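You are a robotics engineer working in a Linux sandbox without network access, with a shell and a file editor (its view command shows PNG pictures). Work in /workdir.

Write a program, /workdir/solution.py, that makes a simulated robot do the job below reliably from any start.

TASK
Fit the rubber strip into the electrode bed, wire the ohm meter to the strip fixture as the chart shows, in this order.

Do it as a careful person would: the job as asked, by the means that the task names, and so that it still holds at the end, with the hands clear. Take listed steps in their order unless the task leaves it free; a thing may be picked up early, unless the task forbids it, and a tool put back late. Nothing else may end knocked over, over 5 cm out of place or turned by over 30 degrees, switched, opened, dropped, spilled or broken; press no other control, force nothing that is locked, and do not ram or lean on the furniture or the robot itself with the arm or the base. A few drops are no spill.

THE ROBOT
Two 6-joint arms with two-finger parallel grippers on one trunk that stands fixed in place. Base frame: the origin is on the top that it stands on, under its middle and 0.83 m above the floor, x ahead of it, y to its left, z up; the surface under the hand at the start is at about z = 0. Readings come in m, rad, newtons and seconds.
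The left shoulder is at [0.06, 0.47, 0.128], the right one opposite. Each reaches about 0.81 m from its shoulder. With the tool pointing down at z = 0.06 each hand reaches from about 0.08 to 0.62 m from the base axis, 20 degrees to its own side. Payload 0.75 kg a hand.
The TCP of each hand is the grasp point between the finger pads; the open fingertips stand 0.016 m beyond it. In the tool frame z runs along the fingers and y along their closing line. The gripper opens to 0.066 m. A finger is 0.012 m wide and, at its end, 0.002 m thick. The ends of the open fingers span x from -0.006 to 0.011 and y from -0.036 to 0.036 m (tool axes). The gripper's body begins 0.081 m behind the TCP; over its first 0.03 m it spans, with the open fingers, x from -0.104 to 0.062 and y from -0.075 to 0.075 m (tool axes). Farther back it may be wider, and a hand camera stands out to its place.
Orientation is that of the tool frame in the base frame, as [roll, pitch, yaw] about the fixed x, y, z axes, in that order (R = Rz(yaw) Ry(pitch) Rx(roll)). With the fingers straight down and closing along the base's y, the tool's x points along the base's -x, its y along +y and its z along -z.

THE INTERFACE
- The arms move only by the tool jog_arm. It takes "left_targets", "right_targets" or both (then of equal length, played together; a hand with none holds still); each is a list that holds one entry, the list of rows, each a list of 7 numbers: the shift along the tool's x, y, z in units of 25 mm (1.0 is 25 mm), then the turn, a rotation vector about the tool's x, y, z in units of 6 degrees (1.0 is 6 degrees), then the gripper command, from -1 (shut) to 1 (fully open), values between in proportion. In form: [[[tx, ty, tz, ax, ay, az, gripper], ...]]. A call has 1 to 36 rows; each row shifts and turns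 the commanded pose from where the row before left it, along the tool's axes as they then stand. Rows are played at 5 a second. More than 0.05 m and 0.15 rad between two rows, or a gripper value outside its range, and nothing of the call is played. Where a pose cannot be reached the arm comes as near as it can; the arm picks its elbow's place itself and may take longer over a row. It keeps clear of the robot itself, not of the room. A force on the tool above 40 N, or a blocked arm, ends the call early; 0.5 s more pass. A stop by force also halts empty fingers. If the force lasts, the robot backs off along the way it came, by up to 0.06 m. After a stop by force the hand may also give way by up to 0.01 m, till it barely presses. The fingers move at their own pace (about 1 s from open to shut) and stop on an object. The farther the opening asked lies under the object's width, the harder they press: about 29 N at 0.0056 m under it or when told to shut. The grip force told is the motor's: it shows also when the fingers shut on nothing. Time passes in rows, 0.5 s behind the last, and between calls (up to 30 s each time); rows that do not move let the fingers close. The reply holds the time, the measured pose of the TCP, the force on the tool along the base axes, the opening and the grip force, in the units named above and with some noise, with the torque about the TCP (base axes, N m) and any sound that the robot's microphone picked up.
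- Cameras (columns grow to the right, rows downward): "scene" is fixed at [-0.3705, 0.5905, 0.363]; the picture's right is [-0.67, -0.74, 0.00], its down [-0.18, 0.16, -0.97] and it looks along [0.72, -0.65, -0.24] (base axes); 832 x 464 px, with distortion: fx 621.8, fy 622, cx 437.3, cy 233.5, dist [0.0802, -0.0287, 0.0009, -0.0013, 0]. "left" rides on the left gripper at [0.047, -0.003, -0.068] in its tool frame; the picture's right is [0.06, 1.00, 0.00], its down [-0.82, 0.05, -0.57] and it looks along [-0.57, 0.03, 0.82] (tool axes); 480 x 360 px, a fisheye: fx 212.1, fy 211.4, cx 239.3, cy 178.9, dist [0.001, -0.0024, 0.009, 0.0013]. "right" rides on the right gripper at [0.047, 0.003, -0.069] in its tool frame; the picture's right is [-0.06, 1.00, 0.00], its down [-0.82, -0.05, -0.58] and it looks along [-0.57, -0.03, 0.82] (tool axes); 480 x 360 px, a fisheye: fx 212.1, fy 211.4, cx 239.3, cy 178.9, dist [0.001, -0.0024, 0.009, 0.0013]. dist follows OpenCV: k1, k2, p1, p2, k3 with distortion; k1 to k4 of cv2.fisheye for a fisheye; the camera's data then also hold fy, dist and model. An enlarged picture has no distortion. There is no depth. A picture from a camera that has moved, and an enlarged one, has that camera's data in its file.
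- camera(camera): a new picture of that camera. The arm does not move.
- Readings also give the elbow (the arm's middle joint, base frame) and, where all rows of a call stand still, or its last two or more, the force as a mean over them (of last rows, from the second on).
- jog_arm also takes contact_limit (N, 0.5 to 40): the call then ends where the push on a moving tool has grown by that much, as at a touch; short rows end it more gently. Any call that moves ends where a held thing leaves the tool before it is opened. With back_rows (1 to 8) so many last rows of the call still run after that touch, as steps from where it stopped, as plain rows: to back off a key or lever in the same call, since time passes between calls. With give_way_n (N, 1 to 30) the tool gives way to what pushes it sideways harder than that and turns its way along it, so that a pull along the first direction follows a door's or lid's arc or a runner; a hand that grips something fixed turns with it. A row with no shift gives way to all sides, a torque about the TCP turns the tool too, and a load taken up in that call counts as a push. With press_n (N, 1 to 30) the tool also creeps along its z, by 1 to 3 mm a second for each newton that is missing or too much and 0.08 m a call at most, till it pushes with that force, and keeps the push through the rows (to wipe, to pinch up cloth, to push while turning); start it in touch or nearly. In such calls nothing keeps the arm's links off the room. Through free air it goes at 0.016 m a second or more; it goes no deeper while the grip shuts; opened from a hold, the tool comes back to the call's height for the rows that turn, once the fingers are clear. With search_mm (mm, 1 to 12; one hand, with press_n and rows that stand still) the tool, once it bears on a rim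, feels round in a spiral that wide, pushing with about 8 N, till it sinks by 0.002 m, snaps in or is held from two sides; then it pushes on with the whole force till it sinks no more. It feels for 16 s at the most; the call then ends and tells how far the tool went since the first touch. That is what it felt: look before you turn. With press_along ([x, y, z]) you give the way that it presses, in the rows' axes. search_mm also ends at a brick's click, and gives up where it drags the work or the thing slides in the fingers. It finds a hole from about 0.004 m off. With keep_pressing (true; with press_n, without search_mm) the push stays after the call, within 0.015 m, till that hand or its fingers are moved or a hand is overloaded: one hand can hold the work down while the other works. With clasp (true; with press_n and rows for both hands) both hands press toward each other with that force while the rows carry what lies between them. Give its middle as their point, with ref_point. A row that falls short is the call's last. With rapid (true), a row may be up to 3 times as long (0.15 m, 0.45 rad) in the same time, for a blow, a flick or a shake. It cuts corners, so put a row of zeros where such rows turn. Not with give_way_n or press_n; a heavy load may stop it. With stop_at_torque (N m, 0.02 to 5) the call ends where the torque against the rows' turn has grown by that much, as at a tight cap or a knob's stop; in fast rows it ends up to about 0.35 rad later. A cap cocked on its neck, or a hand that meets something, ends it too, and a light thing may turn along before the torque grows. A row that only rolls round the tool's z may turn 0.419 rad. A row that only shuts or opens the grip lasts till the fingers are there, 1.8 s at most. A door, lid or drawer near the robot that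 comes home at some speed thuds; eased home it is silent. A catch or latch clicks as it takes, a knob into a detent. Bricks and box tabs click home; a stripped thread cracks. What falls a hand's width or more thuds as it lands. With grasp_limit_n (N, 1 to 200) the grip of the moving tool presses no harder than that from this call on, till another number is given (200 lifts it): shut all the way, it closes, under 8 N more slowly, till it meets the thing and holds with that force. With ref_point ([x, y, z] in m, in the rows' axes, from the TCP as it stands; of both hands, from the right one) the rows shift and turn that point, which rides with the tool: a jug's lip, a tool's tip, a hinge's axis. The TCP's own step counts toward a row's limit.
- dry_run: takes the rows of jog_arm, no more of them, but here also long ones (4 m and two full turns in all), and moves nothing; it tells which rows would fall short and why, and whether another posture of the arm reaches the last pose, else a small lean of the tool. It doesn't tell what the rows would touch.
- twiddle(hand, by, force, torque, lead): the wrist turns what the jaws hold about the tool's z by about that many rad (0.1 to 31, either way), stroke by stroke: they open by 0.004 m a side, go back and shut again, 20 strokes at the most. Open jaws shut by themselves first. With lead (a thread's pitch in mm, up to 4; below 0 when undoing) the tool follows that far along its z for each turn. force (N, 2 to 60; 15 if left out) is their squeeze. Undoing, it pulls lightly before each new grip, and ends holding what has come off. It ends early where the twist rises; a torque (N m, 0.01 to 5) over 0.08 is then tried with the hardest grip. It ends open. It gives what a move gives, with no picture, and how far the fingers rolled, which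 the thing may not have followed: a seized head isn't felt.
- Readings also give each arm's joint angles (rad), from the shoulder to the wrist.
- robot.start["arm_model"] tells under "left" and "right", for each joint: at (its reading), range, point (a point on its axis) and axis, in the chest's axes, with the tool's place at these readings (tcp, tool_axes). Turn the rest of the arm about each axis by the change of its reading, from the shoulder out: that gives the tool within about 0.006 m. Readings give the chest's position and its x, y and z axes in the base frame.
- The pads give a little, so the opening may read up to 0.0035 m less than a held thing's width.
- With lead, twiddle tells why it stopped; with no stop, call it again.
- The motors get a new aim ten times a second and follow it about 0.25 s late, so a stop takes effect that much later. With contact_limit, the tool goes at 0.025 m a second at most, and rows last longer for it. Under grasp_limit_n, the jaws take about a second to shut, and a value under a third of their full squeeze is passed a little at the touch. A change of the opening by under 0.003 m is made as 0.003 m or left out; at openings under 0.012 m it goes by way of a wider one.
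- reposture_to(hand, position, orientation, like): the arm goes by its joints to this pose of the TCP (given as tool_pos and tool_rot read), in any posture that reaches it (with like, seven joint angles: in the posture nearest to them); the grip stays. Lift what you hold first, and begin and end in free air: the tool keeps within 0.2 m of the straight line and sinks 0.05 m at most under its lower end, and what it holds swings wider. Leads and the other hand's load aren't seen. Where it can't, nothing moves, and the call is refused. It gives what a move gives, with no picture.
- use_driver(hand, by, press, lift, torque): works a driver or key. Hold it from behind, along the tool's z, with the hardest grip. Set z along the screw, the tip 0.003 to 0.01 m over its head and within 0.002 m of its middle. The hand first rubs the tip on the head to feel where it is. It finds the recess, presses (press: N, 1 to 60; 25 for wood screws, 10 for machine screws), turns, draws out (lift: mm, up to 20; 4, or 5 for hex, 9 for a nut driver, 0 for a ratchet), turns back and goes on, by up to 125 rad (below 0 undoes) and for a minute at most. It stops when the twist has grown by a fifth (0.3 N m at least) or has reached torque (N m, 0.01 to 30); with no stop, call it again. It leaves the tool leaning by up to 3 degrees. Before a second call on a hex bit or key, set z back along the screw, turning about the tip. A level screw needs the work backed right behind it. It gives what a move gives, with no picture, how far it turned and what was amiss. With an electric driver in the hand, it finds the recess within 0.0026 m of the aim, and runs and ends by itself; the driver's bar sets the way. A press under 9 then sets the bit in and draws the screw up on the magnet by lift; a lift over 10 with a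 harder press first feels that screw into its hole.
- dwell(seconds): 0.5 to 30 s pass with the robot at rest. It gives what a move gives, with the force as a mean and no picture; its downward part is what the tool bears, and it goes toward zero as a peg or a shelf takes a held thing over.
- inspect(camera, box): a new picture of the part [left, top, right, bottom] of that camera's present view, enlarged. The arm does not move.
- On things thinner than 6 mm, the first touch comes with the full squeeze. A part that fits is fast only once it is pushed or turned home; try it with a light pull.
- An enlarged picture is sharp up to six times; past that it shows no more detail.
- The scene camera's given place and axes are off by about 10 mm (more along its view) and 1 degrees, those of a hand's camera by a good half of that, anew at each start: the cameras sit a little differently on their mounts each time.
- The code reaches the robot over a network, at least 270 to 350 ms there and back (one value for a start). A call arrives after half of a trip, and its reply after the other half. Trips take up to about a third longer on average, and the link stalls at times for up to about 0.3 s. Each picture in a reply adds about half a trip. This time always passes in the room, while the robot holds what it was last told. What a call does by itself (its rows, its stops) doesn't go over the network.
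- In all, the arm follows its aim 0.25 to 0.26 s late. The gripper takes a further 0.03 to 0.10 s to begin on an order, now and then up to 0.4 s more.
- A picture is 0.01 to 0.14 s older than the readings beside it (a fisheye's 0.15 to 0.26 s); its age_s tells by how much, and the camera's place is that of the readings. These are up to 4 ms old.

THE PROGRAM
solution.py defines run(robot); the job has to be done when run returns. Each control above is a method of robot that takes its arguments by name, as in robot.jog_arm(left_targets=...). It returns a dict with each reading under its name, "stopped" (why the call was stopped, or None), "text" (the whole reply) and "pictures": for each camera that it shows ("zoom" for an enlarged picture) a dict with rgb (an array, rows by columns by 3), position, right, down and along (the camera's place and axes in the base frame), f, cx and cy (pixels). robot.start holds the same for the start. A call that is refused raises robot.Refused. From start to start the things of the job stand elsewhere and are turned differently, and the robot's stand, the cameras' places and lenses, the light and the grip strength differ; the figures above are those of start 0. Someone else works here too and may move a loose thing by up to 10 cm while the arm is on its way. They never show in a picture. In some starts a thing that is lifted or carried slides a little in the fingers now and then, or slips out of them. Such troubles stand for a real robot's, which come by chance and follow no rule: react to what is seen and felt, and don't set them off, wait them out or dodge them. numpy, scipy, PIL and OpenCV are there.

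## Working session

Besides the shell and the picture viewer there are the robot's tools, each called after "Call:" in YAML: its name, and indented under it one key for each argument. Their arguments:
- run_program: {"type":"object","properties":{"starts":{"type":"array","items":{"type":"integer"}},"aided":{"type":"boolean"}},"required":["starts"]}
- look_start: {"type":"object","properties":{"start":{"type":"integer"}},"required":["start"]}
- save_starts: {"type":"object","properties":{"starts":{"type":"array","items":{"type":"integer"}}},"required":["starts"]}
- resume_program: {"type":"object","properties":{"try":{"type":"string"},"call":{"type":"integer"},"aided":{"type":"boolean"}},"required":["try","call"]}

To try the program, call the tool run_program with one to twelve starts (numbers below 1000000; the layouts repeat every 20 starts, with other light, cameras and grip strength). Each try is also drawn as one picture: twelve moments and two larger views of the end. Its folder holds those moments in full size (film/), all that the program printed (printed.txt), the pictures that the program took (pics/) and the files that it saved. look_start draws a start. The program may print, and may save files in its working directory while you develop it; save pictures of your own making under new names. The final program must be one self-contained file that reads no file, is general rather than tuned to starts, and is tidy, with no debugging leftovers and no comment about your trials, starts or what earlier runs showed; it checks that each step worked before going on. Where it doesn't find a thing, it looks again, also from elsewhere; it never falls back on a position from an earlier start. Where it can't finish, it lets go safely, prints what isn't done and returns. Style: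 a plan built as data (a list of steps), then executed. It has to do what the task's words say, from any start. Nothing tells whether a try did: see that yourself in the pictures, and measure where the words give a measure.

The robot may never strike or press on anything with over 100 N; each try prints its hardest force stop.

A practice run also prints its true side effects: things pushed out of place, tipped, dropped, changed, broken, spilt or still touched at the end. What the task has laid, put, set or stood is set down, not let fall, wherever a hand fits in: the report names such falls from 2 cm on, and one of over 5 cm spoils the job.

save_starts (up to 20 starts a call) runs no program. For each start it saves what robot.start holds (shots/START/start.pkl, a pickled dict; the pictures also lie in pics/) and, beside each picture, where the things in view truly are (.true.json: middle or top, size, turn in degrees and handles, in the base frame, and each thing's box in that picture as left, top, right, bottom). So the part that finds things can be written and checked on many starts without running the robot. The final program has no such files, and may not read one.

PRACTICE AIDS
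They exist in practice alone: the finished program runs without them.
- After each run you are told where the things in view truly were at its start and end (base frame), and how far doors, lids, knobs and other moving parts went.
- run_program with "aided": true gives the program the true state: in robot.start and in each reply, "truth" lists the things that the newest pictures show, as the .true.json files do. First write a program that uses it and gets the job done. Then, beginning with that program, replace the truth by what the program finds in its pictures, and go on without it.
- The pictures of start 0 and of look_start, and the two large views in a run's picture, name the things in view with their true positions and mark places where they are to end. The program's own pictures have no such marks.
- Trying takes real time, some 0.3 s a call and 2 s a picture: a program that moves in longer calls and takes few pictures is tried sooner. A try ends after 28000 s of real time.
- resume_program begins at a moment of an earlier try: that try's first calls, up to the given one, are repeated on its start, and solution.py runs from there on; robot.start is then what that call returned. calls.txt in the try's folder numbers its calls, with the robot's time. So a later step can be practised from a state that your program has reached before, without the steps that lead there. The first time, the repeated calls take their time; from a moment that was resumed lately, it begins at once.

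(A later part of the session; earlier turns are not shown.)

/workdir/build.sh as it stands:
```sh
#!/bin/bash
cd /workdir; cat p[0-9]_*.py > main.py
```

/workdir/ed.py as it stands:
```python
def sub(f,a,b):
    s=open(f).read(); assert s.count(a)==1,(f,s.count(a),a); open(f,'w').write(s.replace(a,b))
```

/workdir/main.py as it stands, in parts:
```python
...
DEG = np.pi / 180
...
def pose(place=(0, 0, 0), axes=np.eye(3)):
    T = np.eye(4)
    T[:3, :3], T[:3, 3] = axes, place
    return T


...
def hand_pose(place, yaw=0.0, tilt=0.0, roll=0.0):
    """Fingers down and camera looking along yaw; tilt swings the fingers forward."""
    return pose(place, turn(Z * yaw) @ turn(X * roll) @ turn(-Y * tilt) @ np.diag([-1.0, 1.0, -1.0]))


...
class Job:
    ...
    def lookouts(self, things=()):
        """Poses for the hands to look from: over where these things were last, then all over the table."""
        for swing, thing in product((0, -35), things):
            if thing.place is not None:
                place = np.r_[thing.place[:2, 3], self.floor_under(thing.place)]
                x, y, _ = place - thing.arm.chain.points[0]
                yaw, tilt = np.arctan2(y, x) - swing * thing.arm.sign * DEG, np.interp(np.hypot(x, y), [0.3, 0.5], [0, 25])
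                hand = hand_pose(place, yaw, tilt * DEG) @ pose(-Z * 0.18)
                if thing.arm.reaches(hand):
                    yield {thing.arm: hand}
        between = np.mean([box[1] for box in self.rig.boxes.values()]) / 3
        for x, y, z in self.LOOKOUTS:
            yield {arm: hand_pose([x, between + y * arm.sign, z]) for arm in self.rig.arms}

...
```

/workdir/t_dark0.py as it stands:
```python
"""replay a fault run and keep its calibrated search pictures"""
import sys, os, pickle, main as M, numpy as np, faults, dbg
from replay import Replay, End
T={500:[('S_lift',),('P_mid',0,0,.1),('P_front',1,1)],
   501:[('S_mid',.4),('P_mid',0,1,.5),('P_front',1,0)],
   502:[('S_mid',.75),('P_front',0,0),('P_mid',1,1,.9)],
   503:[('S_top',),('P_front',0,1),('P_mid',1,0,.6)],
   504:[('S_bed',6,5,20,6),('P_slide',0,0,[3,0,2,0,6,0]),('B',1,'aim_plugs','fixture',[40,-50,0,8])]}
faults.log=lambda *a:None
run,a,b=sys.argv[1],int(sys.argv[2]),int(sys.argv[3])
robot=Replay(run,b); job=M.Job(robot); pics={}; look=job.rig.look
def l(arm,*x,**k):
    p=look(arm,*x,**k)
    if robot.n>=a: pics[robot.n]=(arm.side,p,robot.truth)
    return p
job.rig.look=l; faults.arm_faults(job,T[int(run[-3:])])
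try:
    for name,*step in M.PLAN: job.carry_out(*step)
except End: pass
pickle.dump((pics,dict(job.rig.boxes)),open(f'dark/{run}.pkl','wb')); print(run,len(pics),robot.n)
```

```bash
cd /workdir && python3 - <<'E'
from ed import sub
sub('p7_job.py','''                yaw, tilt = np.arctan2(y, x) - swing * thing.arm.sign * DEG, np.interp(np.hypot(x, y), [0.3, 0.5], [0, 25])
                hand = hand_pose(place, yaw, tilt * DEG) @ pose(-Z * 0.18)
''','''                tilt = np.interp(np.hypot(x, y), [0.3, 0.5], [0, 25 * DEG])
                hand = hand_pose(place, np.arctan2(y, x) + swing * thing.arm.sign * DEG, tilt) @ pose(-Z * 0.18)
''')
sub('p7_job.py','product((0, -35), things)','product((0, 35), things)')
E
./build.sh; ls bak/07; mkdir -p /tmp/old && cp bak/07/main.py /tmp/old/ && sed 's#^import sys, os, pickle, main as M#import sys; sys.path.insert(0,"/tmp/old"); import os, pickle, main as M#' t_dark0.py > t_dark0b.py
( (timeout 570 python3 t_dark0b.py 033_start502 41 111; timeout 300 python3 t_dark0b.py 033_start503 41 111) & timeout 570 python3 t_dark0b.py 033_start504 44 128; wait)
```

```text
p1_geom.py
p2_vision.py
p3_shapes.py
p4_things.py
p5_chart.py
p6_arm.py
p7_job.pycp: cannot stat 'bak/07/main.py': No such file or directory
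python3.13: can't open file '/workdir/t_dark0b.py': [Errno 2] No such file or directory
python3.13: can't open file '/workdir/t_dark0b.py': [Errno 2] No such file or directory
python3.13: can't open file '/workdir/t_dark0b.py': [Errno 2] No such file or directory
```

```bash
cd /workdir && ls && wc -l p*_*.py main.py
```

```text
__pycache__
ba0.py
bak
build.sh
cal.py
cal2.py
cal3.py
chart
ck
ck_at.py
dark
dbg.py
dev.py
ed.py
edge.py
exp.py
exp_stroke.py
faults.py
fing.py
fitsat.py
kin.py
lab.py
last.sh
lock
main.py
mont.py
p1_geom.py
p2_vision.py
p3_shapes.py
p4_things.py
p5_chart.py
p6_arm.py
p7_job.py
pc.py
pics
plot.py
quiet
rec_tail.txt
relog.py
replay.py
runs
sh.sh
shots
solution.py
start0
t_bias.py
t_bias0.py
t_bias2.py
t_c.py
t_cal.py
t_chart0.py
t_chart1.py
t_chart2.py
t_dark0.py
t_dark1.py
t_dark2.py
t_dark3.py
t_dark4.py
t_dark5.py
t_dark6.py
t_dist.py
t_drive.py
t_end.py
t_find.py
t_front.py
t_hand.py
t_k.py
t_k2.py
t_k3.py
t_k4.py
t_k5.py
t_mat.py
t_moved.py
t_plug.py
t_push.py
t_reach.py
t_reach2.py
t_reach3.py
t_replay.py
t_rev.py
t_rev2.py
t_rev3.py
t_slack.py
t_stiff.py
t_strip.py
t_strip2.py
t_strip3.py
t_unused.py
t_wide.py
v
which.txt
whole.py
x_chart.py
x_ck.py
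x_dark.py
x_rev.py
x_room.py
x_snap.py
x_strip.py
x_wide.py
    95 p1_geom.py
   169 p2_vision.py
   111 p3_shapes.py
   134 p4_things.py
    69 p5_chart.py
   331 p6_arm.py
   816 p7_job.py
  1725 main.py
  3450 total
```

```bash
cd /workdir && cat p7_job.py
```

```text
# ---------------------------------------------------------------- the things of the job

FINGERTIP = FINGER[1:3] * [1, 0, 1]
PADS_GIVE = 1.1 * MM  # the opening reads this much under a held thing's width

# Points on the underside of a hand (tool frame): rail, knuckles, camera, fingers.
HAND = np.array([*product(range(-35, 41, 25), range(-75, 76, 5), [-79]), *product([-28, 0, 28], [-41, 41], [-50]),
                 *product([40, 62], [-10, 10], [-62]),
                 *[(x, side * (19 - 0.4 * z), z) for x, side, z in product([-2, 9], [1, -1], range(-14, 11, 6))]]) * MM


class Thing:
    """A loose thing, the arm that handles it, and its `seat`: its pose on its box when it is home.

    `place` is where it was last seen or let go of, `rest` where it was taken from, `held` its pose in the hand.
    It is `placed` from being brought to its seat on, `fast` once it has snapped in, and `home` once that has
    been checked in a picture. Each new try at taking it uses the next of its APPROACHES: how wide the fingers
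    open, where along it they grip, and how far along from there they come down before they slide to that place.
    """

    def __init__(self, name, arm, colour, box, seat=None):
        self.name, self.arm, self.colour, self.box, self.seat = name, arm, colour, box, seat
        self.place = self.rest = self.held = None
        self.placed = self.fast = self.home = False
        self.approaches = cycle(self.APPROACHES)

    @property
    def carried(self):
        return self.arm.tool @ self.held

    @property
    def gripped(self):
        return self.arm.opening > self.WIDTH / 2

    def hand_for(self, T):
        """The hand's pose that brings the held thing to T."""
        return T @ inv(self.held)

    def bodies(self, T):
        return [apply(T, part) for part in self.PARTS]

    def fit(self, picture, guesses, least_share=0.65, least_count=25, least_step=2.0):
        """Its best fit, in the base frame, near one of some (pose, covariance); None if its outline isn't there."""
        tone, best = tone_of(picture, self.colour), None
        for expected, cov in guesses:
            fit = fit_shape(picture, tone, self.shape, inv(picture.eye) @ expected, cov, least_step)
            if fit.count > least_count and fit.share > (best.share + 0.03 if best else least_share):
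                best = fit
            if best and best.share > 0.9:
                break
        return best and Fit(picture.eye @ best.T, best.cov, best.share, best.count)

    def fit_lying(self, picture, places):
        """Its fit near one of some places where it may lie loose. It takes more to believe in this one."""
        picture = set_off(picture, self.colour)
        fit = self.fit(picture, [(place, self.LYING) for place in places], self.LEAST_SHARE, 80, 4.0)
        if fit and self.colour == "black":
            face, _ = picture.flatten(fit.T @ pose(self.FACE[0]), self.FACE[1], 1 * MM)
            return fit if darkness(face, picture.table).mean() > 0.7 else None
        return fit

    def fit_in(self, picture, seat):
        """Its fit in its seat, leaving out what hides it there or can't be told from it."""
        rest = picture.hiding([apply(seat, cover) for cover in self.COVERS])
        near, far = (seat, self.SEATED), (seat, 9 * self.SEATED)
        return self.home and self.fit(rest, [near]) or self.fit(rest, [near, far])


class Strip(Thing):
    WIDTH, HEIGHTS, LEAST_SHARE = 0.020, (0.019, 0.004, 0.067), 0.72
    APPROACHES = [(0.038, 0, 0), (0.027, 0, 0), (0.027, 0.014, 0), (0.027, -0.014, 0)]
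    PARTS, COVERS, TEMPLATE = [STRIP], BRACKETS, STRIP_TEMPLATE
    FACE = ([0, 0, 0.003], (0.094, 0.016))  # the middle and the size of its top
    SPAN = corners([-56, -16, -3], [56, 16, 3]) * MM
    LYING, SEATED = spread([8, 4, 6], [4, 3, 5]), spread([2, 0.7, 2], [1, 2, 0.7])

    def __init__(self, arm):
        super().__init__("strip", arm, "black", "fixture", level(BED - Z * 4 * MM, 90 * DEG))

    def shape(self, eye):
        """The rubber is narrower in a grip."""
        return strip_shape(eye, self.WIDTH if self.held is None else self.arm.opening + PADS_GIVE)

    def grasps(self, along):
        """Poses for the hand that takes it, the best first."""
        yaw = yaw_of(self.place) % np.pi
        middle = apply(level(self.place[:3, 3], yaw), X * along)
        depth = 4 * MM if 0.015 < middle[2] < 0.03 else 1.5 * MM
        for lean, heading in product((0, 8, -8), (yaw, yaw - np.pi)):
            yield hand_pose(middle - Z * depth, heading, 15 * DEG, lean * DEG) @ pose(-FINGERTIP.mean(0))

    def way_out(self):
        return self.place @ pose(Z * 5 * MM)

    def review(self, picture, seat):
        """Note from a picture whether it is right in its seat; if not, it has to be found anew."""
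        fit = self.fit_in(picture, seat)
        self.home = bool(fit) and np.abs(apply(inv(seat) @ fit.T, STRIP) - STRIP).max() < 3 * MM
        self.place, self.placed = fit.T if fit else seat, self.home


class Plug(Thing):
    WIDTH, HEIGHTS, LEAST_SHARE = 0.012, (0.012,), 0.8
    APPROACHES = [(opening, -0.018, aside)
                  for opening, aside in ((0.022, 0), (0.020, 0.020), (0.024, -0.018), (0.020, 0.042), (0.028, 0))]
    PARTS, COVERS, TEMPLATE = [PLUG_BODY, PLUG_PIN, PLUG_RELIEF, PLUG_CORD], [SOCKET_RIM], PLUG_TEMPLATE
    FACE = ([-0.015, 0, 0.004], (0.024, 0.008))
    SPAN = corners([-46, -10, -6], [20, 10, 6]) * MM
    LYING, SEATED = spread([4, 4, 6], [4, 4, 5]), spread([3, 0.7, 0.2], [10, 1, 1.5])

    def __init__(self, arm, colour, box):
        super().__init__(f"{colour} plug for the {box}", arm, colour, box)

    def shape(self, eye):
        """A bright colour bleeds a little over the outline."""
        return plug_shape(eye, 1.0 if self.colour == "black" else 1.022)

    def grasps(self, along):
        """Poses for the hand that takes it, the best first."""
        middle, yaw = apply(self.place, X * along), yaw_of(self.place)
        choices = product([0] if self.placed else np.arange(-20, 21, 4), np.arange(-20, 21, 5))
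        for skew, lean in sorted(choices, key=lambda choice: np.abs(choice).sum()):
            hand = hand_pose([0, 0, 0], yaw + skew * DEG, 20 * DEG, lean * DEG)
            tips = apply(hand, FINGERTIP)
            if self.placed:
                yield shifted(hand, middle - tips.mean(0) + hand[:3, 2] * 4 * MM)
            else:
                lowest = tips[:, 2].min() - abs(np.sin(lean * DEG)) * self.WIDTH
                yield shifted(hand, middle - np.r_[tips.mean(0)[:2], lowest + 4 * MM])

    def way_out(self):
        """Drawn back, and tail up: so it comes out from under a cord that lies on its pin."""
        return self.place @ pose([PIN - 0.03, 0, 3 * MM], turn(Y * 28 * DEG)) @ pose(-X * PIN)

    def hand_at(self, socket, depth_mm):
        """The hand's pose with the held plug's pin that deep in a socket."""
        return self.hand_for(socket @ pose(X * (depth_mm * MM - PIN)))

    def tip_in(self, socket):
        return apply(inv(socket) @ self.carried, X * PIN)

    def review(self, picture, seat):
        """Note from a picture whether it is still in the socket that it has snapped into."""
        fit = self.fit_in(picture, seat)
        out = -(inv(seat) @ fit.T)[0, 3] if fit else 3 * MM
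        empty = not fit and fit_shape(picture, whiteness(picture.rgb), socket_shape(np.zeros(3)),
                                      inv(picture.eye) @ seat, spread(0.5, 0.2)).share > 0.8
        self.place, self.placed, self.fast = seat @ pose(-X * out), not empty, self.fast and not empty
        self.home = self.fast and out < 3.5 * MM


class Push:
    """A held plug's way along a socket's line. Depths are those of the pin's tip, in mm."""

    def __init__(self, rig, plug, socket, way=1):
        self.rig, self.plug, self.arm, self.socket, self.way = rig, plug, plug.arm, socket, way
        rate = (self.joints_at(14) - self.joints_at(4)) / 10
        self.stride = np.clip(8 * MM / (rate ** 2 @ self.arm.STIFFNESS), 2, 5)
        self.lead = self.arm.slack + way * np.sign(rate) * self.arm.LAG
        self.snaps = rig.snaps

    @property
    def depth(self):
        return self.plug.tip_in(self.socket)[0] / MM

    def joints_at(self, depth):
        return self.arm.joints_for(self.plug.hand_at(self.socket, depth), self.arm.joints)

    def stroke(self, stages):
        """Go through some (depth, force), a row each."""
        strain = self.arm.strain(apply(self.socket, X * 6 * MM), self.way * self.socket[:3, 0])
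        aims = [self.joints_at(depth) + self.lead + force * strain for depth, force in stages]
        self.rig.play({self.arm: self.arm.rows_to(aims, rapid=True)}, may_stop=True, rapid=True)

    def creep(self, until, hardest):
        """Move lightly in short strokes, allowing for each miss; gives whether the pin gets that far in line."""
        force, way = 0, self.way
        step = max(3 - self.depth, 1) if way > 0 else self.stride
        while way * (until - self.depth) > 0 and force <= hardest:
            before = self.depth
            self.stroke([(before, force), (before + way * step, force), (before + way * step, force)])
            if way > 0 and np.abs(self.plug.tip_in(self.socket)[1:]).max() > 5 * MM:
                return False
            if self.depth > 3.5:
                self.socket = self.socket @ pose(self.plug.tip_in(self.socket) * [0, 0.5, 0.5])
            self.lead = self.lead + 0.7 * (self.joints_at(self.depth) - self.arm.joints)
            force = force + 3 if way * (self.depth - before) < step / 2 else max(force - 3 * (way < 0), 3)
            step = min(self.stride, way * (until - self.depth) + 1)
        return way * (until - self.depth) <= 0 and self.plug.gripped

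    def jab(self):
        """Drive the plug home in one quick stroke: a slow push would slide the light box instead."""
        self.stroke([(33, 14), (18, 14), (18, 14), (18, 4)])
        self.rig.ease([self.arm])
        self.plug.fast = self.rig.snaps > self.snaps
        self.rig.doubt(self.plug.box, 3, 1)


# ---------------------------------------------------------------- the job

class Job:
    ATTEMPTS = 10  # at each step of the plan

    # Views of a box: place before it (mm, y outward), yaw, tilt, roll.
    FRONT_VIEWS = [([-30, 0, 118], 0, 35, 0), ([-40, 25, 135], -10, 30, 0)]
    BOX_VIEWS = [([-70, 0, 120], 0, 40, 0), ([-70, 90, 130], -40, 35, 0), ([-70, 10, 170], 20, 5, 0),
                 ([-60, 20, 140], 0, 30, -25)]
    CHART_VIEWS = [([-70, 20, 120], 0, 45, 0), ([-70, 50, 130], 10, 45, 0), ([-60, -10, 130], -10, 45, 0)]
    CROSS_VIEW = ([-100, 0, 140], -40, 35, 0)  # toward the other hand's box
    # Places midway between the hands to look for the boxes from.
    BOX_LOOKOUTS = [(0.22, 0.05, 0.2), (0.18, 0.11, 0.22), (0.18, -0.01, 0.22), (0.24, 0.05, 0.16)]
    # Places (x, y outward, z) to look over the table from.
    LOOKOUTS = [(0.17, 0.22, 0.22), (0.26, 0.26, 0.22), (0.2, 0.1, 0.2), (0.34, 0.2, 0.24), (0.14, 0.14, 0.16)]

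    def __init__(self, robot):
        self.rig = rig = Rig(robot)
        self.works_on = {rig.left: "meter", rig.right: "fixture"}
        self.strip = Strip(rig.right)
        self.leads = {colour: [Plug(arm, colour, box) for arm, box in self.works_on.items()] for colour in COLOURS}
        self.plugs = sum(self.leads.values(), [])
        self.things = [self.strip, *self.plugs]
        self.lost = set(self.works_on.values())  # the boxes whose places aren't known
        self.mislaid = set(self.things)  # the things that have to be looked for before they are taken
        self.false_places = []  # where a search has led to nothing that could be taken
        self.order = list(COLOURS)
        self.due = []  # the groups of things whose turn has come

    def carry_out(self, step, *arguments):
        """Do a step of the plan, starting over after each setback; gives whether it has worked."""
        for attempt in range(self.ATTEMPTS):
            try:
                if attempt:
                    self.recover(doubt_boxes=attempt % 3 == 0)
                step(self, *arguments)
                return True
            except (Trouble, self.rig.robot.Refused) as trouble:
                print("Setback:", trouble)
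        return False

    def recover(self, doubt_boxes):
        """Forget what can't be trusted after a setback, and find any box that is lost."""
        self.take_stock()
        if doubt_boxes:
            self.lost.update(BOX_SIZE)
        if self.lost:
            self.put_down(self.in_hand())
            self.find_boxes()
        self.mislaid.update(sum(self.due, []))

    def install(self, things):
        """Bring these things home, after any earlier ones that have come loose."""
        if things not in self.due:
            self.due.append(things)
        while not all(thing.home for thing in sum(self.due, [])):
            left = next(filter(None, ([thing for thing in group if not thing.home] for group in self.due)))
            (self.advance_strip if left[0] is self.strip else self.advance_lead)(left)

    def in_hand(self):
        return [thing for thing in self.things if thing.held is not None]

    def take_stock(self):
        self.rig.note(self.rig.robot.dwell(seconds=1.0))
        for thing in self.in_hand():
            if not thing.gripped:
                thing.place, thing.held = thing.carried, None
        shut = [arm for arm in self.idle_arms(self.in_hand()) if arm.opening < 0.02]
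        if shut:
            self.rig.set_jaws(dict.fromkeys(shut, 0.026))

    def idle_arms(self, things):
        return [arm for arm in self.rig.arms if all(thing.arm is not arm for thing in things)]

    # ---- the boxes

    def find_boxes(self):
        rig = self.rig
        for x, y, z in self.BOX_LOOKOUTS:
            if not self.lost:
                break
            for arm in rig.arms:
                arm.set_opening(FULL_OPENING)
            rig.move({arm: [raised(arm.tool, 0.14), hand_pose([x, y + 0.13 * arm.sign, z], 0, 42 * DEG)]
                      for arm in rig.arms})
            for arm, name in self.works_on.items():
                if name in self.lost and (arm.mount is not arm.read_mount or rig.find_fingers(arm)):
                    if self.make_out_box(arm, rig.look(arm), name):
                        self.lost.remove(name)
        if self.lost:
            raise Trouble("the " + " and the ".join(self.lost) + " can't be found")

    def make_out_box(self, arm, picture, name):
        """Find a box by its row of sockets or, where plugs fill them, by its outline round where it was."""
        rig, found = self.rig, find_box(picture, name)
        if found is not None:
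            rig.first_sight(arm, picture, name, found)
            arm.table = table_colour(picture)
        elif rig.boxes[name].any():
            rig.doubt(name, 50, 12)
        else:
            return False
        filled = [thing.seat[:3, 3] for thing in self.things if thing.box == name and thing.placed]
< truncated lines 302-528 >
...n't where it was")
                    thing.place = fit.T
            before, hands = hands, {thing: self.grasp_of(thing, alongs[thing]) for thing in things}
            steps = np.array([step_between(before[thing], hands[thing]) for thing in things])
            if np.abs(steps[:, :3]).max() < 0.015 and np.abs(steps[:, 3:]).max() < 15 * DEG:
                break
        self.lower(hands, asides)
        self.rig.set_jaws({thing.arm: 0.0 for thing in things})
        for thing in things:
            thing.held = inv(thing.arm.tool) @ thing.place

    def lower(self, hands, asides):
        """Bring the open fingers down round things, but don't bear on anything that lies under them."""
        rig, routes = self.rig, {}
        for thing, hand in hands.items():
            landing = shifted(hand, asides[thing] * thing.place[:3, 0])
            landing = landing if self.has_room(thing.arm, landing) else hand
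            routes[thing.arm] = [shifted(landing, Z * 0.018), shifted(landing, Z * 0.007), shifted(hand, Z * 0.007)]
        for attempt in range(4):
            slacks = {thing: thing.arm.slack for thing in hands}
            if attempt == 0:
                rig.move(routes, pace=0.012)
            else:
                rig.run_up({thing.arm: [shifted(hand, Z * up) for up in (0.007, 0.002, 0)]
                            for thing, hand in hands.items()}, 0.6)
            for thing, hand in list(hands.items()):
                miss = (thing.arm.tool - hand)[:3, 3]
                if thing.arm.force[2] > 13:
                    thing.arm.slack, hands[thing] = slacks[thing], shifted(hand, Z * max(miss[2], 0))
                    if miss[2] > 4.5 * MM:
                        rig.ease([thing.arm])
                        raise Trouble(f"the fingers don't get down to the {thing.name}")
                elif (np.abs(miss) < [2.5 * MM, 2.5 * MM, 1.5 * MM]).all():
                    del hands[thing]
            if not hands:
                return
        rig.ease([thing.arm for thing in hands])

    def take(self, things):
        """Pick up these things, or one of them where both hands can't work at once."""
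        if self.mislaid.intersection(things):
            self.mislaid.update(things)
            self.search(things)
        things = [thing for thing in things if thing not in self.mislaid]
        if np.ptp([thing.place[1, 3] for thing in things]) < 0.2:
            things = things[:1]
        self.grasp(things)
        routes = {}
        for thing in things:
            thing.rest, out = thing.place, thing.hand_for(thing.way_out())
            out = out if self.has_room(thing.arm, out) else thing.arm.tool
            routes[thing.arm] = [out, shifted(out, Z * 0.02)]
        self.rig.move(routes, pace=0.012)
        for thing in things:
            self.view_held(thing)

    def check_grip(self, thing):
        if not thing.gripped:
            raise Trouble(f"the {thing.name} isn't in the fingers")
        if abs(thing.arm.opening - thing.WIDTH + 1.5 * MM) > 3 * MM:
            self.put_down(self.in_hand())
            raise Trouble(f"the {thing.name} sits badly in the fingers")

    def view_held(self, thing, more=np.zeros((0, 3))):
        """Measure how a thing sits in the fingers; gives the picture, which also shows the further points."""
        self.check_grip(thing)
        if thing is self.strip and thing.held[0, 0] > 0:
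            thing.held, thing.rest = (T @ level([0, 0, 0], np.pi) for T in (thing.held, thing.rest))
        picture = self.rig.look(thing.arm, np.vstack([apply(thing.carried, thing.SPAN), more]))
        hand = picture.eye @ inv(thing.arm.mount)
        fit = thing.fit(picture, [(hand @ thing.held, cov) for cov in (spread([3, 1.5, 2], 4), spread([7, 4, 4], 12))])
        if not fit:
            self.put_down(self.in_hand())
            raise Trouble(f"the {thing.name} can't be made out in the fingers")
        thing.held = inv(hand) @ fit.T
        return picture

    def release(self, things):
        self.rig.ease([thing.arm for thing in things])
        self.rig.set_jaws({thing.arm: thing.WIDTH + 0.011 for thing in things})
        backs = {thing.arm: thing.arm.tool @ pose(-Z * 0.02) for thing in things}
        for thing in things:
            thing.place, thing.held = thing.carried, None
        self.rig.move({arm: [back, shifted(back, Z * 0.015)] for arm, back in backs.items()}, pace=0.015, rest=0)

    def rest_for(self, thing):
        """Where a thing was taken from; for a plug whose other end is plugged in, as near as the cord allows."""
        anchors = [self.seat_of(plug) for plug in self.plugs if plug.placed and plug.colour == thing.colour]
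        gap = max((np.linalg.norm((anchor - thing.rest)[:3, 3]) for anchor in anchors), default=0)
        return thing.rest @ pose(-X * max(gap - CORD_LENGTH, 0) * (thing is not self.strip))

    def put_down(self, things):
        """Let go of things: in their seats if they have got there, else on the table."""
        hands = {thing.arm: thing.hand_for(self.rest_for(thing)) for thing in things if not thing.placed}
        if hands:
            self.travel({arm: shifted(hand, Z * 0.015) for arm, hand in hands.items()})
            self.rig.move({arm: [hand] for arm, hand in hands.items()}, pace=0.006)
        if things:
            self.release(things)

    # ---- the strip

    def survey_strip(self):
        rig, strip = self.rig, self.strip
        beside = apply(rig.box("fixture"), [0.03, -0.21, 0])
        self.travel({strip.arm: hand_pose(beside + [-0.08, 0, 0.2])})
        self.settle_on(strip, self.sightings(strip, strip.arm, rig.look(strip.arm), beside + Z * strip.HEIGHTS[0], 0.4))

    def lay_strip(self):
        self.install([self.strip])

    def advance_strip(self, things):
        if not self.strip.placed:
            if self.strip.held is None:
                self.take(things)
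            self.nest_strip(self.aim_strip())
            self.strip.placed = True
        self.put_down(self.in_hand())
        self.review([self.strip.arm])

    def aim_strip(self):
        """Measure the strip against the fixture's plain top, then the bed from right above it; gives its seat."""
        rig, strip, arm = self.rig, self.strip, self.strip.arm
        self.travel({arm: strip.hand_for(self.seat_of(strip) @ pose([0, -0.033, 0.023]))}, lowest=0.10)
        self.view_held(strip)
        seat = self.seat_of(strip)
        rig.move({arm: [strip.hand_for(shifted(seat, Z * 0.02))]}, pace=0.015)
        self.check_grip(strip)
        rig.doubt("fixture", 2, 0.5)
        picture = rig.look(arm, apply(seat, corners([-0.07, -0.045, -0.02], [0.06, 0.045, 0])))
        return self.seat_of(strip, self.sight(arm, picture, box_shape("fixture", 3)))

    def nest_strip(self, seat):
        """Dip one corner of the strip into the bed, draw it against the walls there, and level it."""
        rig, strip, arm = self.rig, self.strip, self.strip.arm
        corner, seat = np.array([-50, -10, -3]) * MM, shifted(seat, Z * 2.5 * MM)

        def hand(shift, roll, pitch, yaw):
            axes = turn(Z * yaw * DEG) @ turn(-Y * pitch * DEG) @ turn(X * roll * DEG)
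            return strip.hand_for(seat @ pose(np.multiply(shift, MM) + corner, axes) @ pose(-corner))

        def follow(stages):
            """A stage: the corner's shift (mm), the strip's turn (degrees), the push (N) and its point."""
            aims = arm.aims_for(arm.route([hand(shift, *angles) for shift, angles, _, _ in stages], [2] * len(stages)))
            leads = [arm.strain(apply(seat, corner * [end, 1, 1]), seat[:3, :3] @ push) for *_, push, end in stages]
            leads = [mean for before, lead in zip([0, *leads], leads) for mean in ((before + lead) / 2, lead)]
            rig.play({arm: arm.rows_to(np.add(aims, leads)) + arm.still_rows(1)})
            return (inv(seat) @ strip.carried)[:3, 3]

        for _ in range(4):
            rig.run_up({arm: [hand([4, 3, up], 11, 5, 0) for up in (15, 10, 7.5)]}, 0.6)
            if np.abs(apply(inv(seat) @ strip.carried, corner) - corner - np.array([4, 3, 7.5]) * MM).max() < 1.5 * MM:
                break
        nested = follow([([4, 3, 0], (11, 5, 0), [0, 0, 0], 1), ([-1, 3, 0], (11, 5, 0), [-1, 0, 0], 1),
                         ([-1, 1, 0], (11, 5, 1), [-2, -1.5, 0], 1), ([-1, 1, 0], (11, 0, 1), [-2, -1.5, 0], 1),
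                         ([-1, -1, 0], (11, 0, 0), [-2, -2.5, 0], 0), ([-1, -1, 0], (0, 0, 0), [-2, -2.5, -1], 0),
                         ([0, 0, -1], (0, 0, 0), [0, 0, -1], 0)])
        tugged = follow([([1, 1, 0], (0, 0, 0), [3.5, 3, 0], 0)])
        follow([([0, 0, -2], (0, 0, 0), [0, 0, 0], 0)])
        if np.abs([nested, tugged]).max() > 3.5 * MM:
            raise Trouble("the strip hasn't gone into the bed")

    # ---- the leads

    def survey_leads(self):
        """See where the plugs lie, and choose the order in which the leads are least in each other's way."""
        for arm, picture, middle in self.look_out(next(self.lookouts())):
            for plug in self.plugs:
                if plug.arm is arm:
                    self.settle_on(plug, self.sightings(plug, arm, picture, middle + [-0.04, 0, plug.HEIGHTS[0]], 0.32))
        costs = {(a, b): self.hindrance(self.leads[a], self.leads[b]) for a, b in permutations(COLOURS, 2)}
        self.order = min(permutations(COLOURS), key=lambda order: sum(map(costs.get, combinations(order, 2))))

    def hindrance(self, wired, lying):
        """How much the plugs and the cord of one lead, once it is wired, will be in the way of taking another."""
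        seats = [self.seat_of(plug) for plug in wired]
        bodies = np.vstack([apply(seat, np.outer(np.linspace(0, -0.04, 5), X)) for seat in seats])
        ends = bodies[[4, -1]]
        half, angle = (ends[0] - ends[1]) / 2, np.linspace(0, np.pi, 60)[:, None]
        bulge = np.sqrt(max(2 * (CORD_LENGTH / np.pi) ** 2 - half @ half, 0))
        cord = ends.mean(0) + np.cos(angle) * half - np.sin(angle) * bulge * seats[0][:3, 0]
        total = 0.0
        for plug, other in zip(lying, wired):
            if plug.place is not None:
                middle = apply(plug.place, -X * 0.012)
                for points, weight in ((bodies, 4), (cord, 1)):
                    total += weight * np.exp(-(((points - middle)[:, :2] / 0.025) ** 2).sum(1).min())
                total += 0.02 * (other.place is not None and other.place[0, 3] < plug.place[0, 3])
        return total

    def wire(self, rank):
        self.install(self.leads[self.order[rank]])

    def advance_lead(self, plugs):
        loose = [plug for plug in plugs if plug.placed and not plug.fast]
        lying = [plug for plug in plugs if not plug.placed]
        if not self.in_hand() and (loose or lying):
            self.grasp(loose) if loose else self.take(lying)
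        for plug in loose:
            if plug.held is not None:
                self.draw_out(plug)
        for _ in range(2):
            self.put_down([plug for plug in self.in_hand() if plug.placed])
            if self.in_hand():
                self.enter(self.aim_plugs(self.in_hand()))
        missed = [plug for plug in self.in_hand() if not plug.placed]
        self.put_down(self.in_hand())
        if missed:
            raise Trouble(f"the {missed[0].name} doesn't go home")
        self.review(self.rig.arms)

    def aim_plugs(self, plugs):
        """Bring held plugs before their sockets, and measure each with its socket in one picture."""
        rig = self.rig
        self.park(self.idle_arms(plugs))
        for plug in plugs:
            seats = [pose(plug.seat[:3, 3], turn(-X * plug.arm.sign * roll * DEG)) for roll in (0, 10, 20, -10, 30)]
            seats = [seat for seat in seats if self.has_room(plug.arm, plug.hand_for(rig.box(plug.box) @ seat))]
            if not seats:
                self.put_down(self.in_hand())
                raise Trouble(f"the {plug.name} can't be put in the way it is held")
            plug.seat = seats[0]
        self.travel({p.arm: self.view_pose(p.arm, ([-60, p.arm.sign * p.seat[1, 3] / MM / 2, 105], 0, 35, 0))
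                     for p in plugs}, lowest=0.06)
        for plug in plugs:
            self.check_grip(plug)
            self.sight(plug.arm, self.look_at_front(plug.arm))
        sockets = {plug: self.seat_of(plug) for plug in plugs}
        rig.move({p.arm: [p.hand_at(s, -17)] for p, s in sockets.items()}, pace=0.015, rest=0)
        rig.run_up({p.arm: [p.hand_at(s, depth) for depth in (-19, -13, -9)] for p, s in sockets.items()}, 1.0)
        for plug in plugs:
            picture = self.view_held(plug, apply(sockets[plug], [Z * 0.012]))
            sockets[plug] = self.seat_of(plug, self.sight(plug.arm, picture, socket_shape(plug.seat[:3, 3])))
        return sockets

    def enter(self, sockets):
        """Run the pins up to their sockets until they stand in line with them, and push them in."""
        astray = sockets
        for _ in range(5):
            self.rig.run_up({p.arm: [p.hand_at(s, depth) for depth in (-11, -5.5, -2.5)]
                             for p, s in astray.items()}, 0.7)
            astray = {p: s for p, s in astray.items() if np.linalg.norm(p.tip_in(s)[1:]) > 0.9 * MM}
            if not astray:
                break
        for plug, socket in sockets.items():
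            self.check_grip(plug)
            push = Push(self.rig, plug, socket)
            plug.placed = push.creep(3.5, 9)
            if plug.placed:
                push.jab()
            if not plug.fast:
                self.draw_out(plug)

    def draw_out(self, plug):
        """Take a plug that hasn't been heard to snap in back from its socket. If it withstands the pull, it is fast."""
        if plug.placed:
            plug.placed = plug.fast = not Push(self.rig, plug, plug.carried @ pose(X * 4 * MM), -1).creep(-2, 12)
            self.rig.doubt(plug.box, 3, 1)
        if not plug.placed:
            self.rig.move({plug.arm: [plug.hand_for(plug.carried @ pose(-X * 0.012))]}, pace=0.01)

    # ---- the end

    def clear_hands(self):
        self.take_stock()
        self.put_down(self.in_hand())
        self.park(self.rig.arms)


PLAN = [
    ("find the meter and the fixture", Job.find_boxes),
    ("calibrate the arms", Job.calibrate),
    ("read the chart", Job.read_chart),
    ("look for the strip", Job.survey_strip),
    ("fit the strip into the electrode bed", Job.lay_strip),
    ("look over the leads", Job.survey_leads),
    *[(f"wire lead {rank + 1} of {len(COLOURS)}", Job.wire, rank) for rank in range(len(COLOURS))],
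    ("clear the hands", Job.clear_hands),
]


def run(robot):
    job = Job(robot)
    for name, *step in PLAN:
        if not job.carry_out(*step):
            job.carry_out(Job.clear_hands)
            print(f"Could not {name}.", *[f"The {thing.name} isn't home." for thing in job.things if not thing.home])
            return
    print("The strip is in its bed and all five leads are plugged in.")
```

```bash
cd /workdir && sed -n 296,535p p7_job.py
```

```text
            arm.table = table_colour(picture)
        elif rig.boxes[name].any():
            rig.doubt(name, 50, 12)
        else:
            return False
        filled = [thing.seat[:3, 3] for thing in self.things if thing.box == name and thing.placed]
        return rig.sight(arm, picture, name, box_shape(name, filled=filled), least_share=0.6) is not None

    def view_pose(self, arm, view):
        place, *angles = view
        yaw, tilt, roll = np.multiply(angles, [arm.sign, 1, arm.sign]) * DEG
        place = np.multiply(place, [1, arm.sign, 1]) * MM
        return self.rig.box(self.works_on[arm]) @ hand_pose(place, yaw, tilt, roll)

    def look_at(self, arm, name):
        depth, half, height = BOX_SIZE[name]
        return self.rig.look(arm, apply(self.rig.box(name), corners([0, -half, 0], [depth / 3, half, height])))

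    def look_at_front(self, arm, more=()):
        front = apply(self.rig.box(self.works_on[arm]), corners([-0.04, -0.08, 0.02], [0, 0.08, 0.04]))
        return self.rig.look(arm, np.vstack([front, *more]))

    def calibrate(self):
        """Learn what the arms' readings are off by, from how the boxes look in several postures."""
        rig, names = self.rig, list(self.works_on.values())
        for view in [*self.BOX_VIEWS, self.CROSS_VIEW]:
            rig.move({arm: [self.view_pose(arm, view)] for arm in rig.arms})
            for arm, name in zip(rig.arms, names[::-1] if view is self.CROSS_VIEW else names):
                if rig.sight(arm, self.look_at(arm, name), name, least_share=0.6) is None:
                    raise self.lose(name)

    def read_chart(self):
        """Give each plug its socket: on the meter that of its colour, on the fixture the one that the chart names."""
        rig = self.rig
        for view in self.CHART_VIEWS:
            self.travel({arm: self.view_pose(arm, view) for arm in rig.arms})
            left, right = (self.look_at_front(arm) for arm in rig.arms)
            meter, fixture = self.sight(rig.left, left), self.sight(rig.right, right)
            rows = chart_rows(rig.look(rig.right, apply(fixture, CHART_SPAN)), fixture)
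            sockets = {"meter": colour_places(socket_colours(left, meter)),
                       "fixture": chart_wiring(rows, socket_letters(right, fixture))}
            if sockets["fixture"]:
                for plug in self.plugs:
                    plug.seat = pose(SOCKET_PLACES[sockets[plug.box][plug.colour]])
                return
        raise Trouble("the chart can't be made out")

    def lose(self, name):
        self.lost.add(name)
        return Trouble(f"the {name} isn't where it was")

    def seat_of(self, thing, box=None):
        return (self.rig.box(thing.box) if box is None else box) @ thing.seat

    def sight(self, arm, picture, shape=None):
        """The pose of this arm's box as a picture shows it past the things that are on it or in the hand."""
        name, hand = self.works_on[arm], picture.eye @ inv(arm.mount)
        bodies = [body for thing in self.things if thing.arm is arm and (thing.placed or thing.held is not None)
                  for body in thing.bodies(self.seat_of(thing) if thing.held is None else hand @ thing.held)]
        rest = picture.hiding(bodies)
        box = self.rig.sight(arm, rest, name, shape)
        if box is None and shape is None:
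            self.rig.doubt(name, 8, 3)
            box = self.rig.sight(arm, rest, name)
        if box is None:
            raise self.lose(name)
        picture.eye = rest.eye
        return box

    def review(self, arms):
        """Check that all that is on these arms' boxes is right home; what seems not to be gets a second look."""
        things = [thing for thing in self.things if thing.arm in arms and thing.placed]
        for view in self.FRONT_VIEWS:
            arms = [arm for arm in arms if any(thing.arm is arm for thing in things)]
            for arm in arms:
                arm.set_opening(FULL_OPENING)
            self.travel({arm: self.view_pose(arm, view) for arm in arms})
            for arm in arms:
                own = [thing for thing in things if thing.arm is arm]
                picture = self.look_at_front(arm, [apply(self.seat_of(thing), thing.SPAN) for thing in own])
                box = self.sight(arm, picture)
                for thing in own:
                    thing.review(picture, self.seat_of(thing, box))
            things = [thing for thing in things if not thing.home]
            if not things:
                return
        for thing in things:
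            thing.fast = False
        raise Trouble("not right home: " + ", ".join(thing.name for thing in things))

    def room(self, hand):
        """How far a hand in this pose stays from the boxes and the plugs in them."""
        blocks = [(self.rig.box(name), [0, -half, -1], [depth, half, height])
                  for name, (depth, half, height) in BOX_SIZE.items()]
        blocks += [(self.seat_of(plug), [-0.038, -0.005, -0.005], [0, 0.005, 0.005])
                   for plug in self.plugs if plug.home]
        gaps = []
        for T, low, high in blocks:
            points = apply(inv(T) @ hand, HAND)
            gaps.append(np.linalg.norm(points - np.clip(points, low, high), axis=1).min())
        return min(gaps)

    def travel(self, goals, lowest=0.07):
        """Move hands to these poses, keeping as low as the boxes allow."""
        routes = {}
        for arm, goal in goals.items():
            for height in np.arange(lowest, 0.18, 0.02):
                route = [raised(arm.tool, height), raised(goal, height), goal]
                across = arm.route(route[:2], [3, 10])[3:]
                if min(self.room(arm.tool_at(joints)) for joints in across) > 0.015:
                    break
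            routes[arm] = route
        self.rig.move(routes)

    def park(self, arms):
        """Take these hands out of the way."""
        rests = {arm: hand_pose([0.2, 0.34 * arm.sign, 0.22]) for arm in arms}
        rests = {arm: rest for arm, rest in rests.items() if np.linalg.norm((arm.tool - rest)[:3, 3]) > 0.03}
        if rests:
            self.travel(rests)

    # ---- finding, taking and leaving loose things

    def spot(self, thing, picture, middle, size):
        """Where a picture suggests that the thing lies, within a square round a place; the best first."""
        found = find_flat(picture, thing.colour, thing.TEMPLATE, middle, (size, size), 0.45)
        return [T for _, T in found if self.may_lie_at(thing, T)]

    def may_lie_at(self, thing, T):
        """Whether a place is on the table or on a box, and neither at an arm's foot nor another thing's seat."""
        taken = [(arm.chain.points[0], 0.13) for arm in self.rig.arms]
        taken += [(self.seat_of(other)[:3, 3], 0.025) for other in self.things
                  if other.placed and other is not thing and other.colour == thing.colour]
        return -0.006 < T[2, 3] - self.floor_under(T) < 0.035 \
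            and all(np.linalg.norm(T[:2, 3] - place[:2]) > radius for place, radius in taken)

    def floor_under(self, T):
        """The height of the box under a place, or of the table."""
        for name, (depth, half, height) in BOX_SIZE.items():
            x, y, _ = apply(inv(self.rig.box(name)), T[:3, 3])
            if 0 < x < depth and abs(y) < half:
                return height
        return 0.0

    def measure(self, thing, arm, place):
        """Look closely with a hand at a place where the thing seems to lie; gives its fit, or None."""
        picture = self.rig.look(arm, apply(place, thing.SPAN), margin=20)
        fit = thing.fit_lying(picture, [*self.spot(thing, picture, place[:3, 3], 0.2)[:2], place])
        return fit if fit and self.may_lie_at(thing, fit.T) else None

    def sightings(self, thing, arm, picture, middle, size):
        """The thing's fits at places that a hand's picture suggests and a close look bears out."""
        guesses = self.spot(thing, picture, middle, size)[:3]
        return [fit for guess in guesses if (fit := self.measure(thing, arm, guess))]

    def settle_on(self, thing, fits):
        if fits:
            thing.place = max(fits, key=lambda fit: fit.share).T
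            self.mislaid.discard(thing)

    def look_out(self, hands):
        """A picture from each of these hands in its pose, and the middle of what it shows of the table."""
        self.park([arm for arm in self.rig.arms if arm not in hands])
        for arm in hands:
            arm.set_opening(FULL_OPENING)
        self.travel(hands)
        return [(arm, self.rig.look(arm), apply(hand, [-0.04, 0, -hand[2, 3] / hand[2, 2]]))
                for arm, hand in hands.items()]

    def lookouts(self, things=()):
        """Poses for the hands to look from: over where these things were last, then all over the table."""
        for swing, thing in product((0, 35), things):
            if thing.place is not None:
                place = np.r_[thing.place[:2, 3], self.floor_under(thing.place)]
                x, y, _ = place - thing.arm.chain.points[0]
                tilt = np.interp(np.hypot(x, y), [0.3, 0.5], [0, 25 * DEG])
                hand = hand_pose(place, np.arctan2(y, x) + swing * thing.arm.sign * DEG, tilt) @ pose(-Z * 0.18)
                if thing.arm.reaches(hand):
                    yield {thing.arm: hand}
        between = np.mean([box[1] for box in self.rig.boxes.values()]) / 3
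        for x, y, z in self.LOOKOUTS:
            yield {arm: hand_pose([x, between + y * arm.sign, z]) for arm in self.rig.arms}

    def search(self, things):
        """Find loose things of one kind, looking from one place after another."""
        def worth(fit):
            return fit.share - 0.1 * sum(np.linalg.norm((fit.T - T)[:2, 3]) < 0.02 for T in self.false_places)

        kind, fits, found = things[0], [], []
        for hands in self.lookouts(things):
            for (arm, picture, middle), height in product(self.look_out(hands), kind.HEIGHTS):
                fits += self.sightings(kind, arm, picture, middle + Z * height, 0.5)
                fits.sort(key=worth, reverse=True)
                found = fits[:1] + [fit for fit in fits if np.linalg.norm((fit.T - fits[0].T)[:2, 3]) > 0.02]
                found = found[:len(things)]
            if len(found) == len(things) and worth(found[-1]) > 0.9:
                break
        if not found:
            raise Trouble(f"the {kind.name} can't be found")
        if len(found) < len(things):
            things = [min(things, key=lambda thing: np.linalg.norm(found[0].T[:3, 3] - thing.arm.chain.points[0]))]
        for thing, fit in zip(things, sorted(found, key=lambda fit: -fit.T[1, 3])):
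            self.settle_on(thing, [fit])

    def rule_out(self, thing, why):
        self.false_places.append(thing.place)
        return Trouble(why)

    def has_room(self, arm, hand):
        """Whether the arm gets to this pose, clear of the boxes."""
        return self.room(hand) > 4 * MM and arm.reaches(hand)

    def grasp_of(self, thing, along):
        for hand in thing.grasps(along):
            if self.has_room(thing.arm, hand):
                return hand
        raise self.rule_out(thing, f"there is no room to take the {thing.name}")

    def grasp(self, things):
        """Look at things from just above, go down and shut the fingers on them."""
        self.park(self.idle_arms(things))
        alongs, asides = {}, {}
        for thing in things:
            opening, alongs[thing], asides[thing] = thing.APPROACHES[0] if thing.placed else next(thing.approaches)
            thing.arm.set_opening(opening)
        hands = {thing: self.grasp_of(thing, alongs[thing]) for thing in things}
        for _ in range(3):
            self.travel({thing.arm: shifted(hand, Z * 0.03) for thing, hand in hands.items()})
            for thing in things:
                if not thing.placed:
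                    fit = self.measure(thing, thing.arm, thing.place)
                    if not fit:
                        raise self.rule_out(thing, f"the {thing.name} isn't where it was")
                    thing.place = fit.T
            before, hands = hands, {thing: self.grasp_of(thing, alongs[thing]) for thing in things}
            steps = np.array([step_between(before[thing], hands[thing]) for thing in things])
            if np.abs(steps[:, :3]).max() < 0.015 and np.abs(steps[:, 3:]).max() < 15 * DEG:
                break
        self.lower(hands, asides)
        self.rig.set_jaws({thing.arm: 0.0 for thing in things})
```

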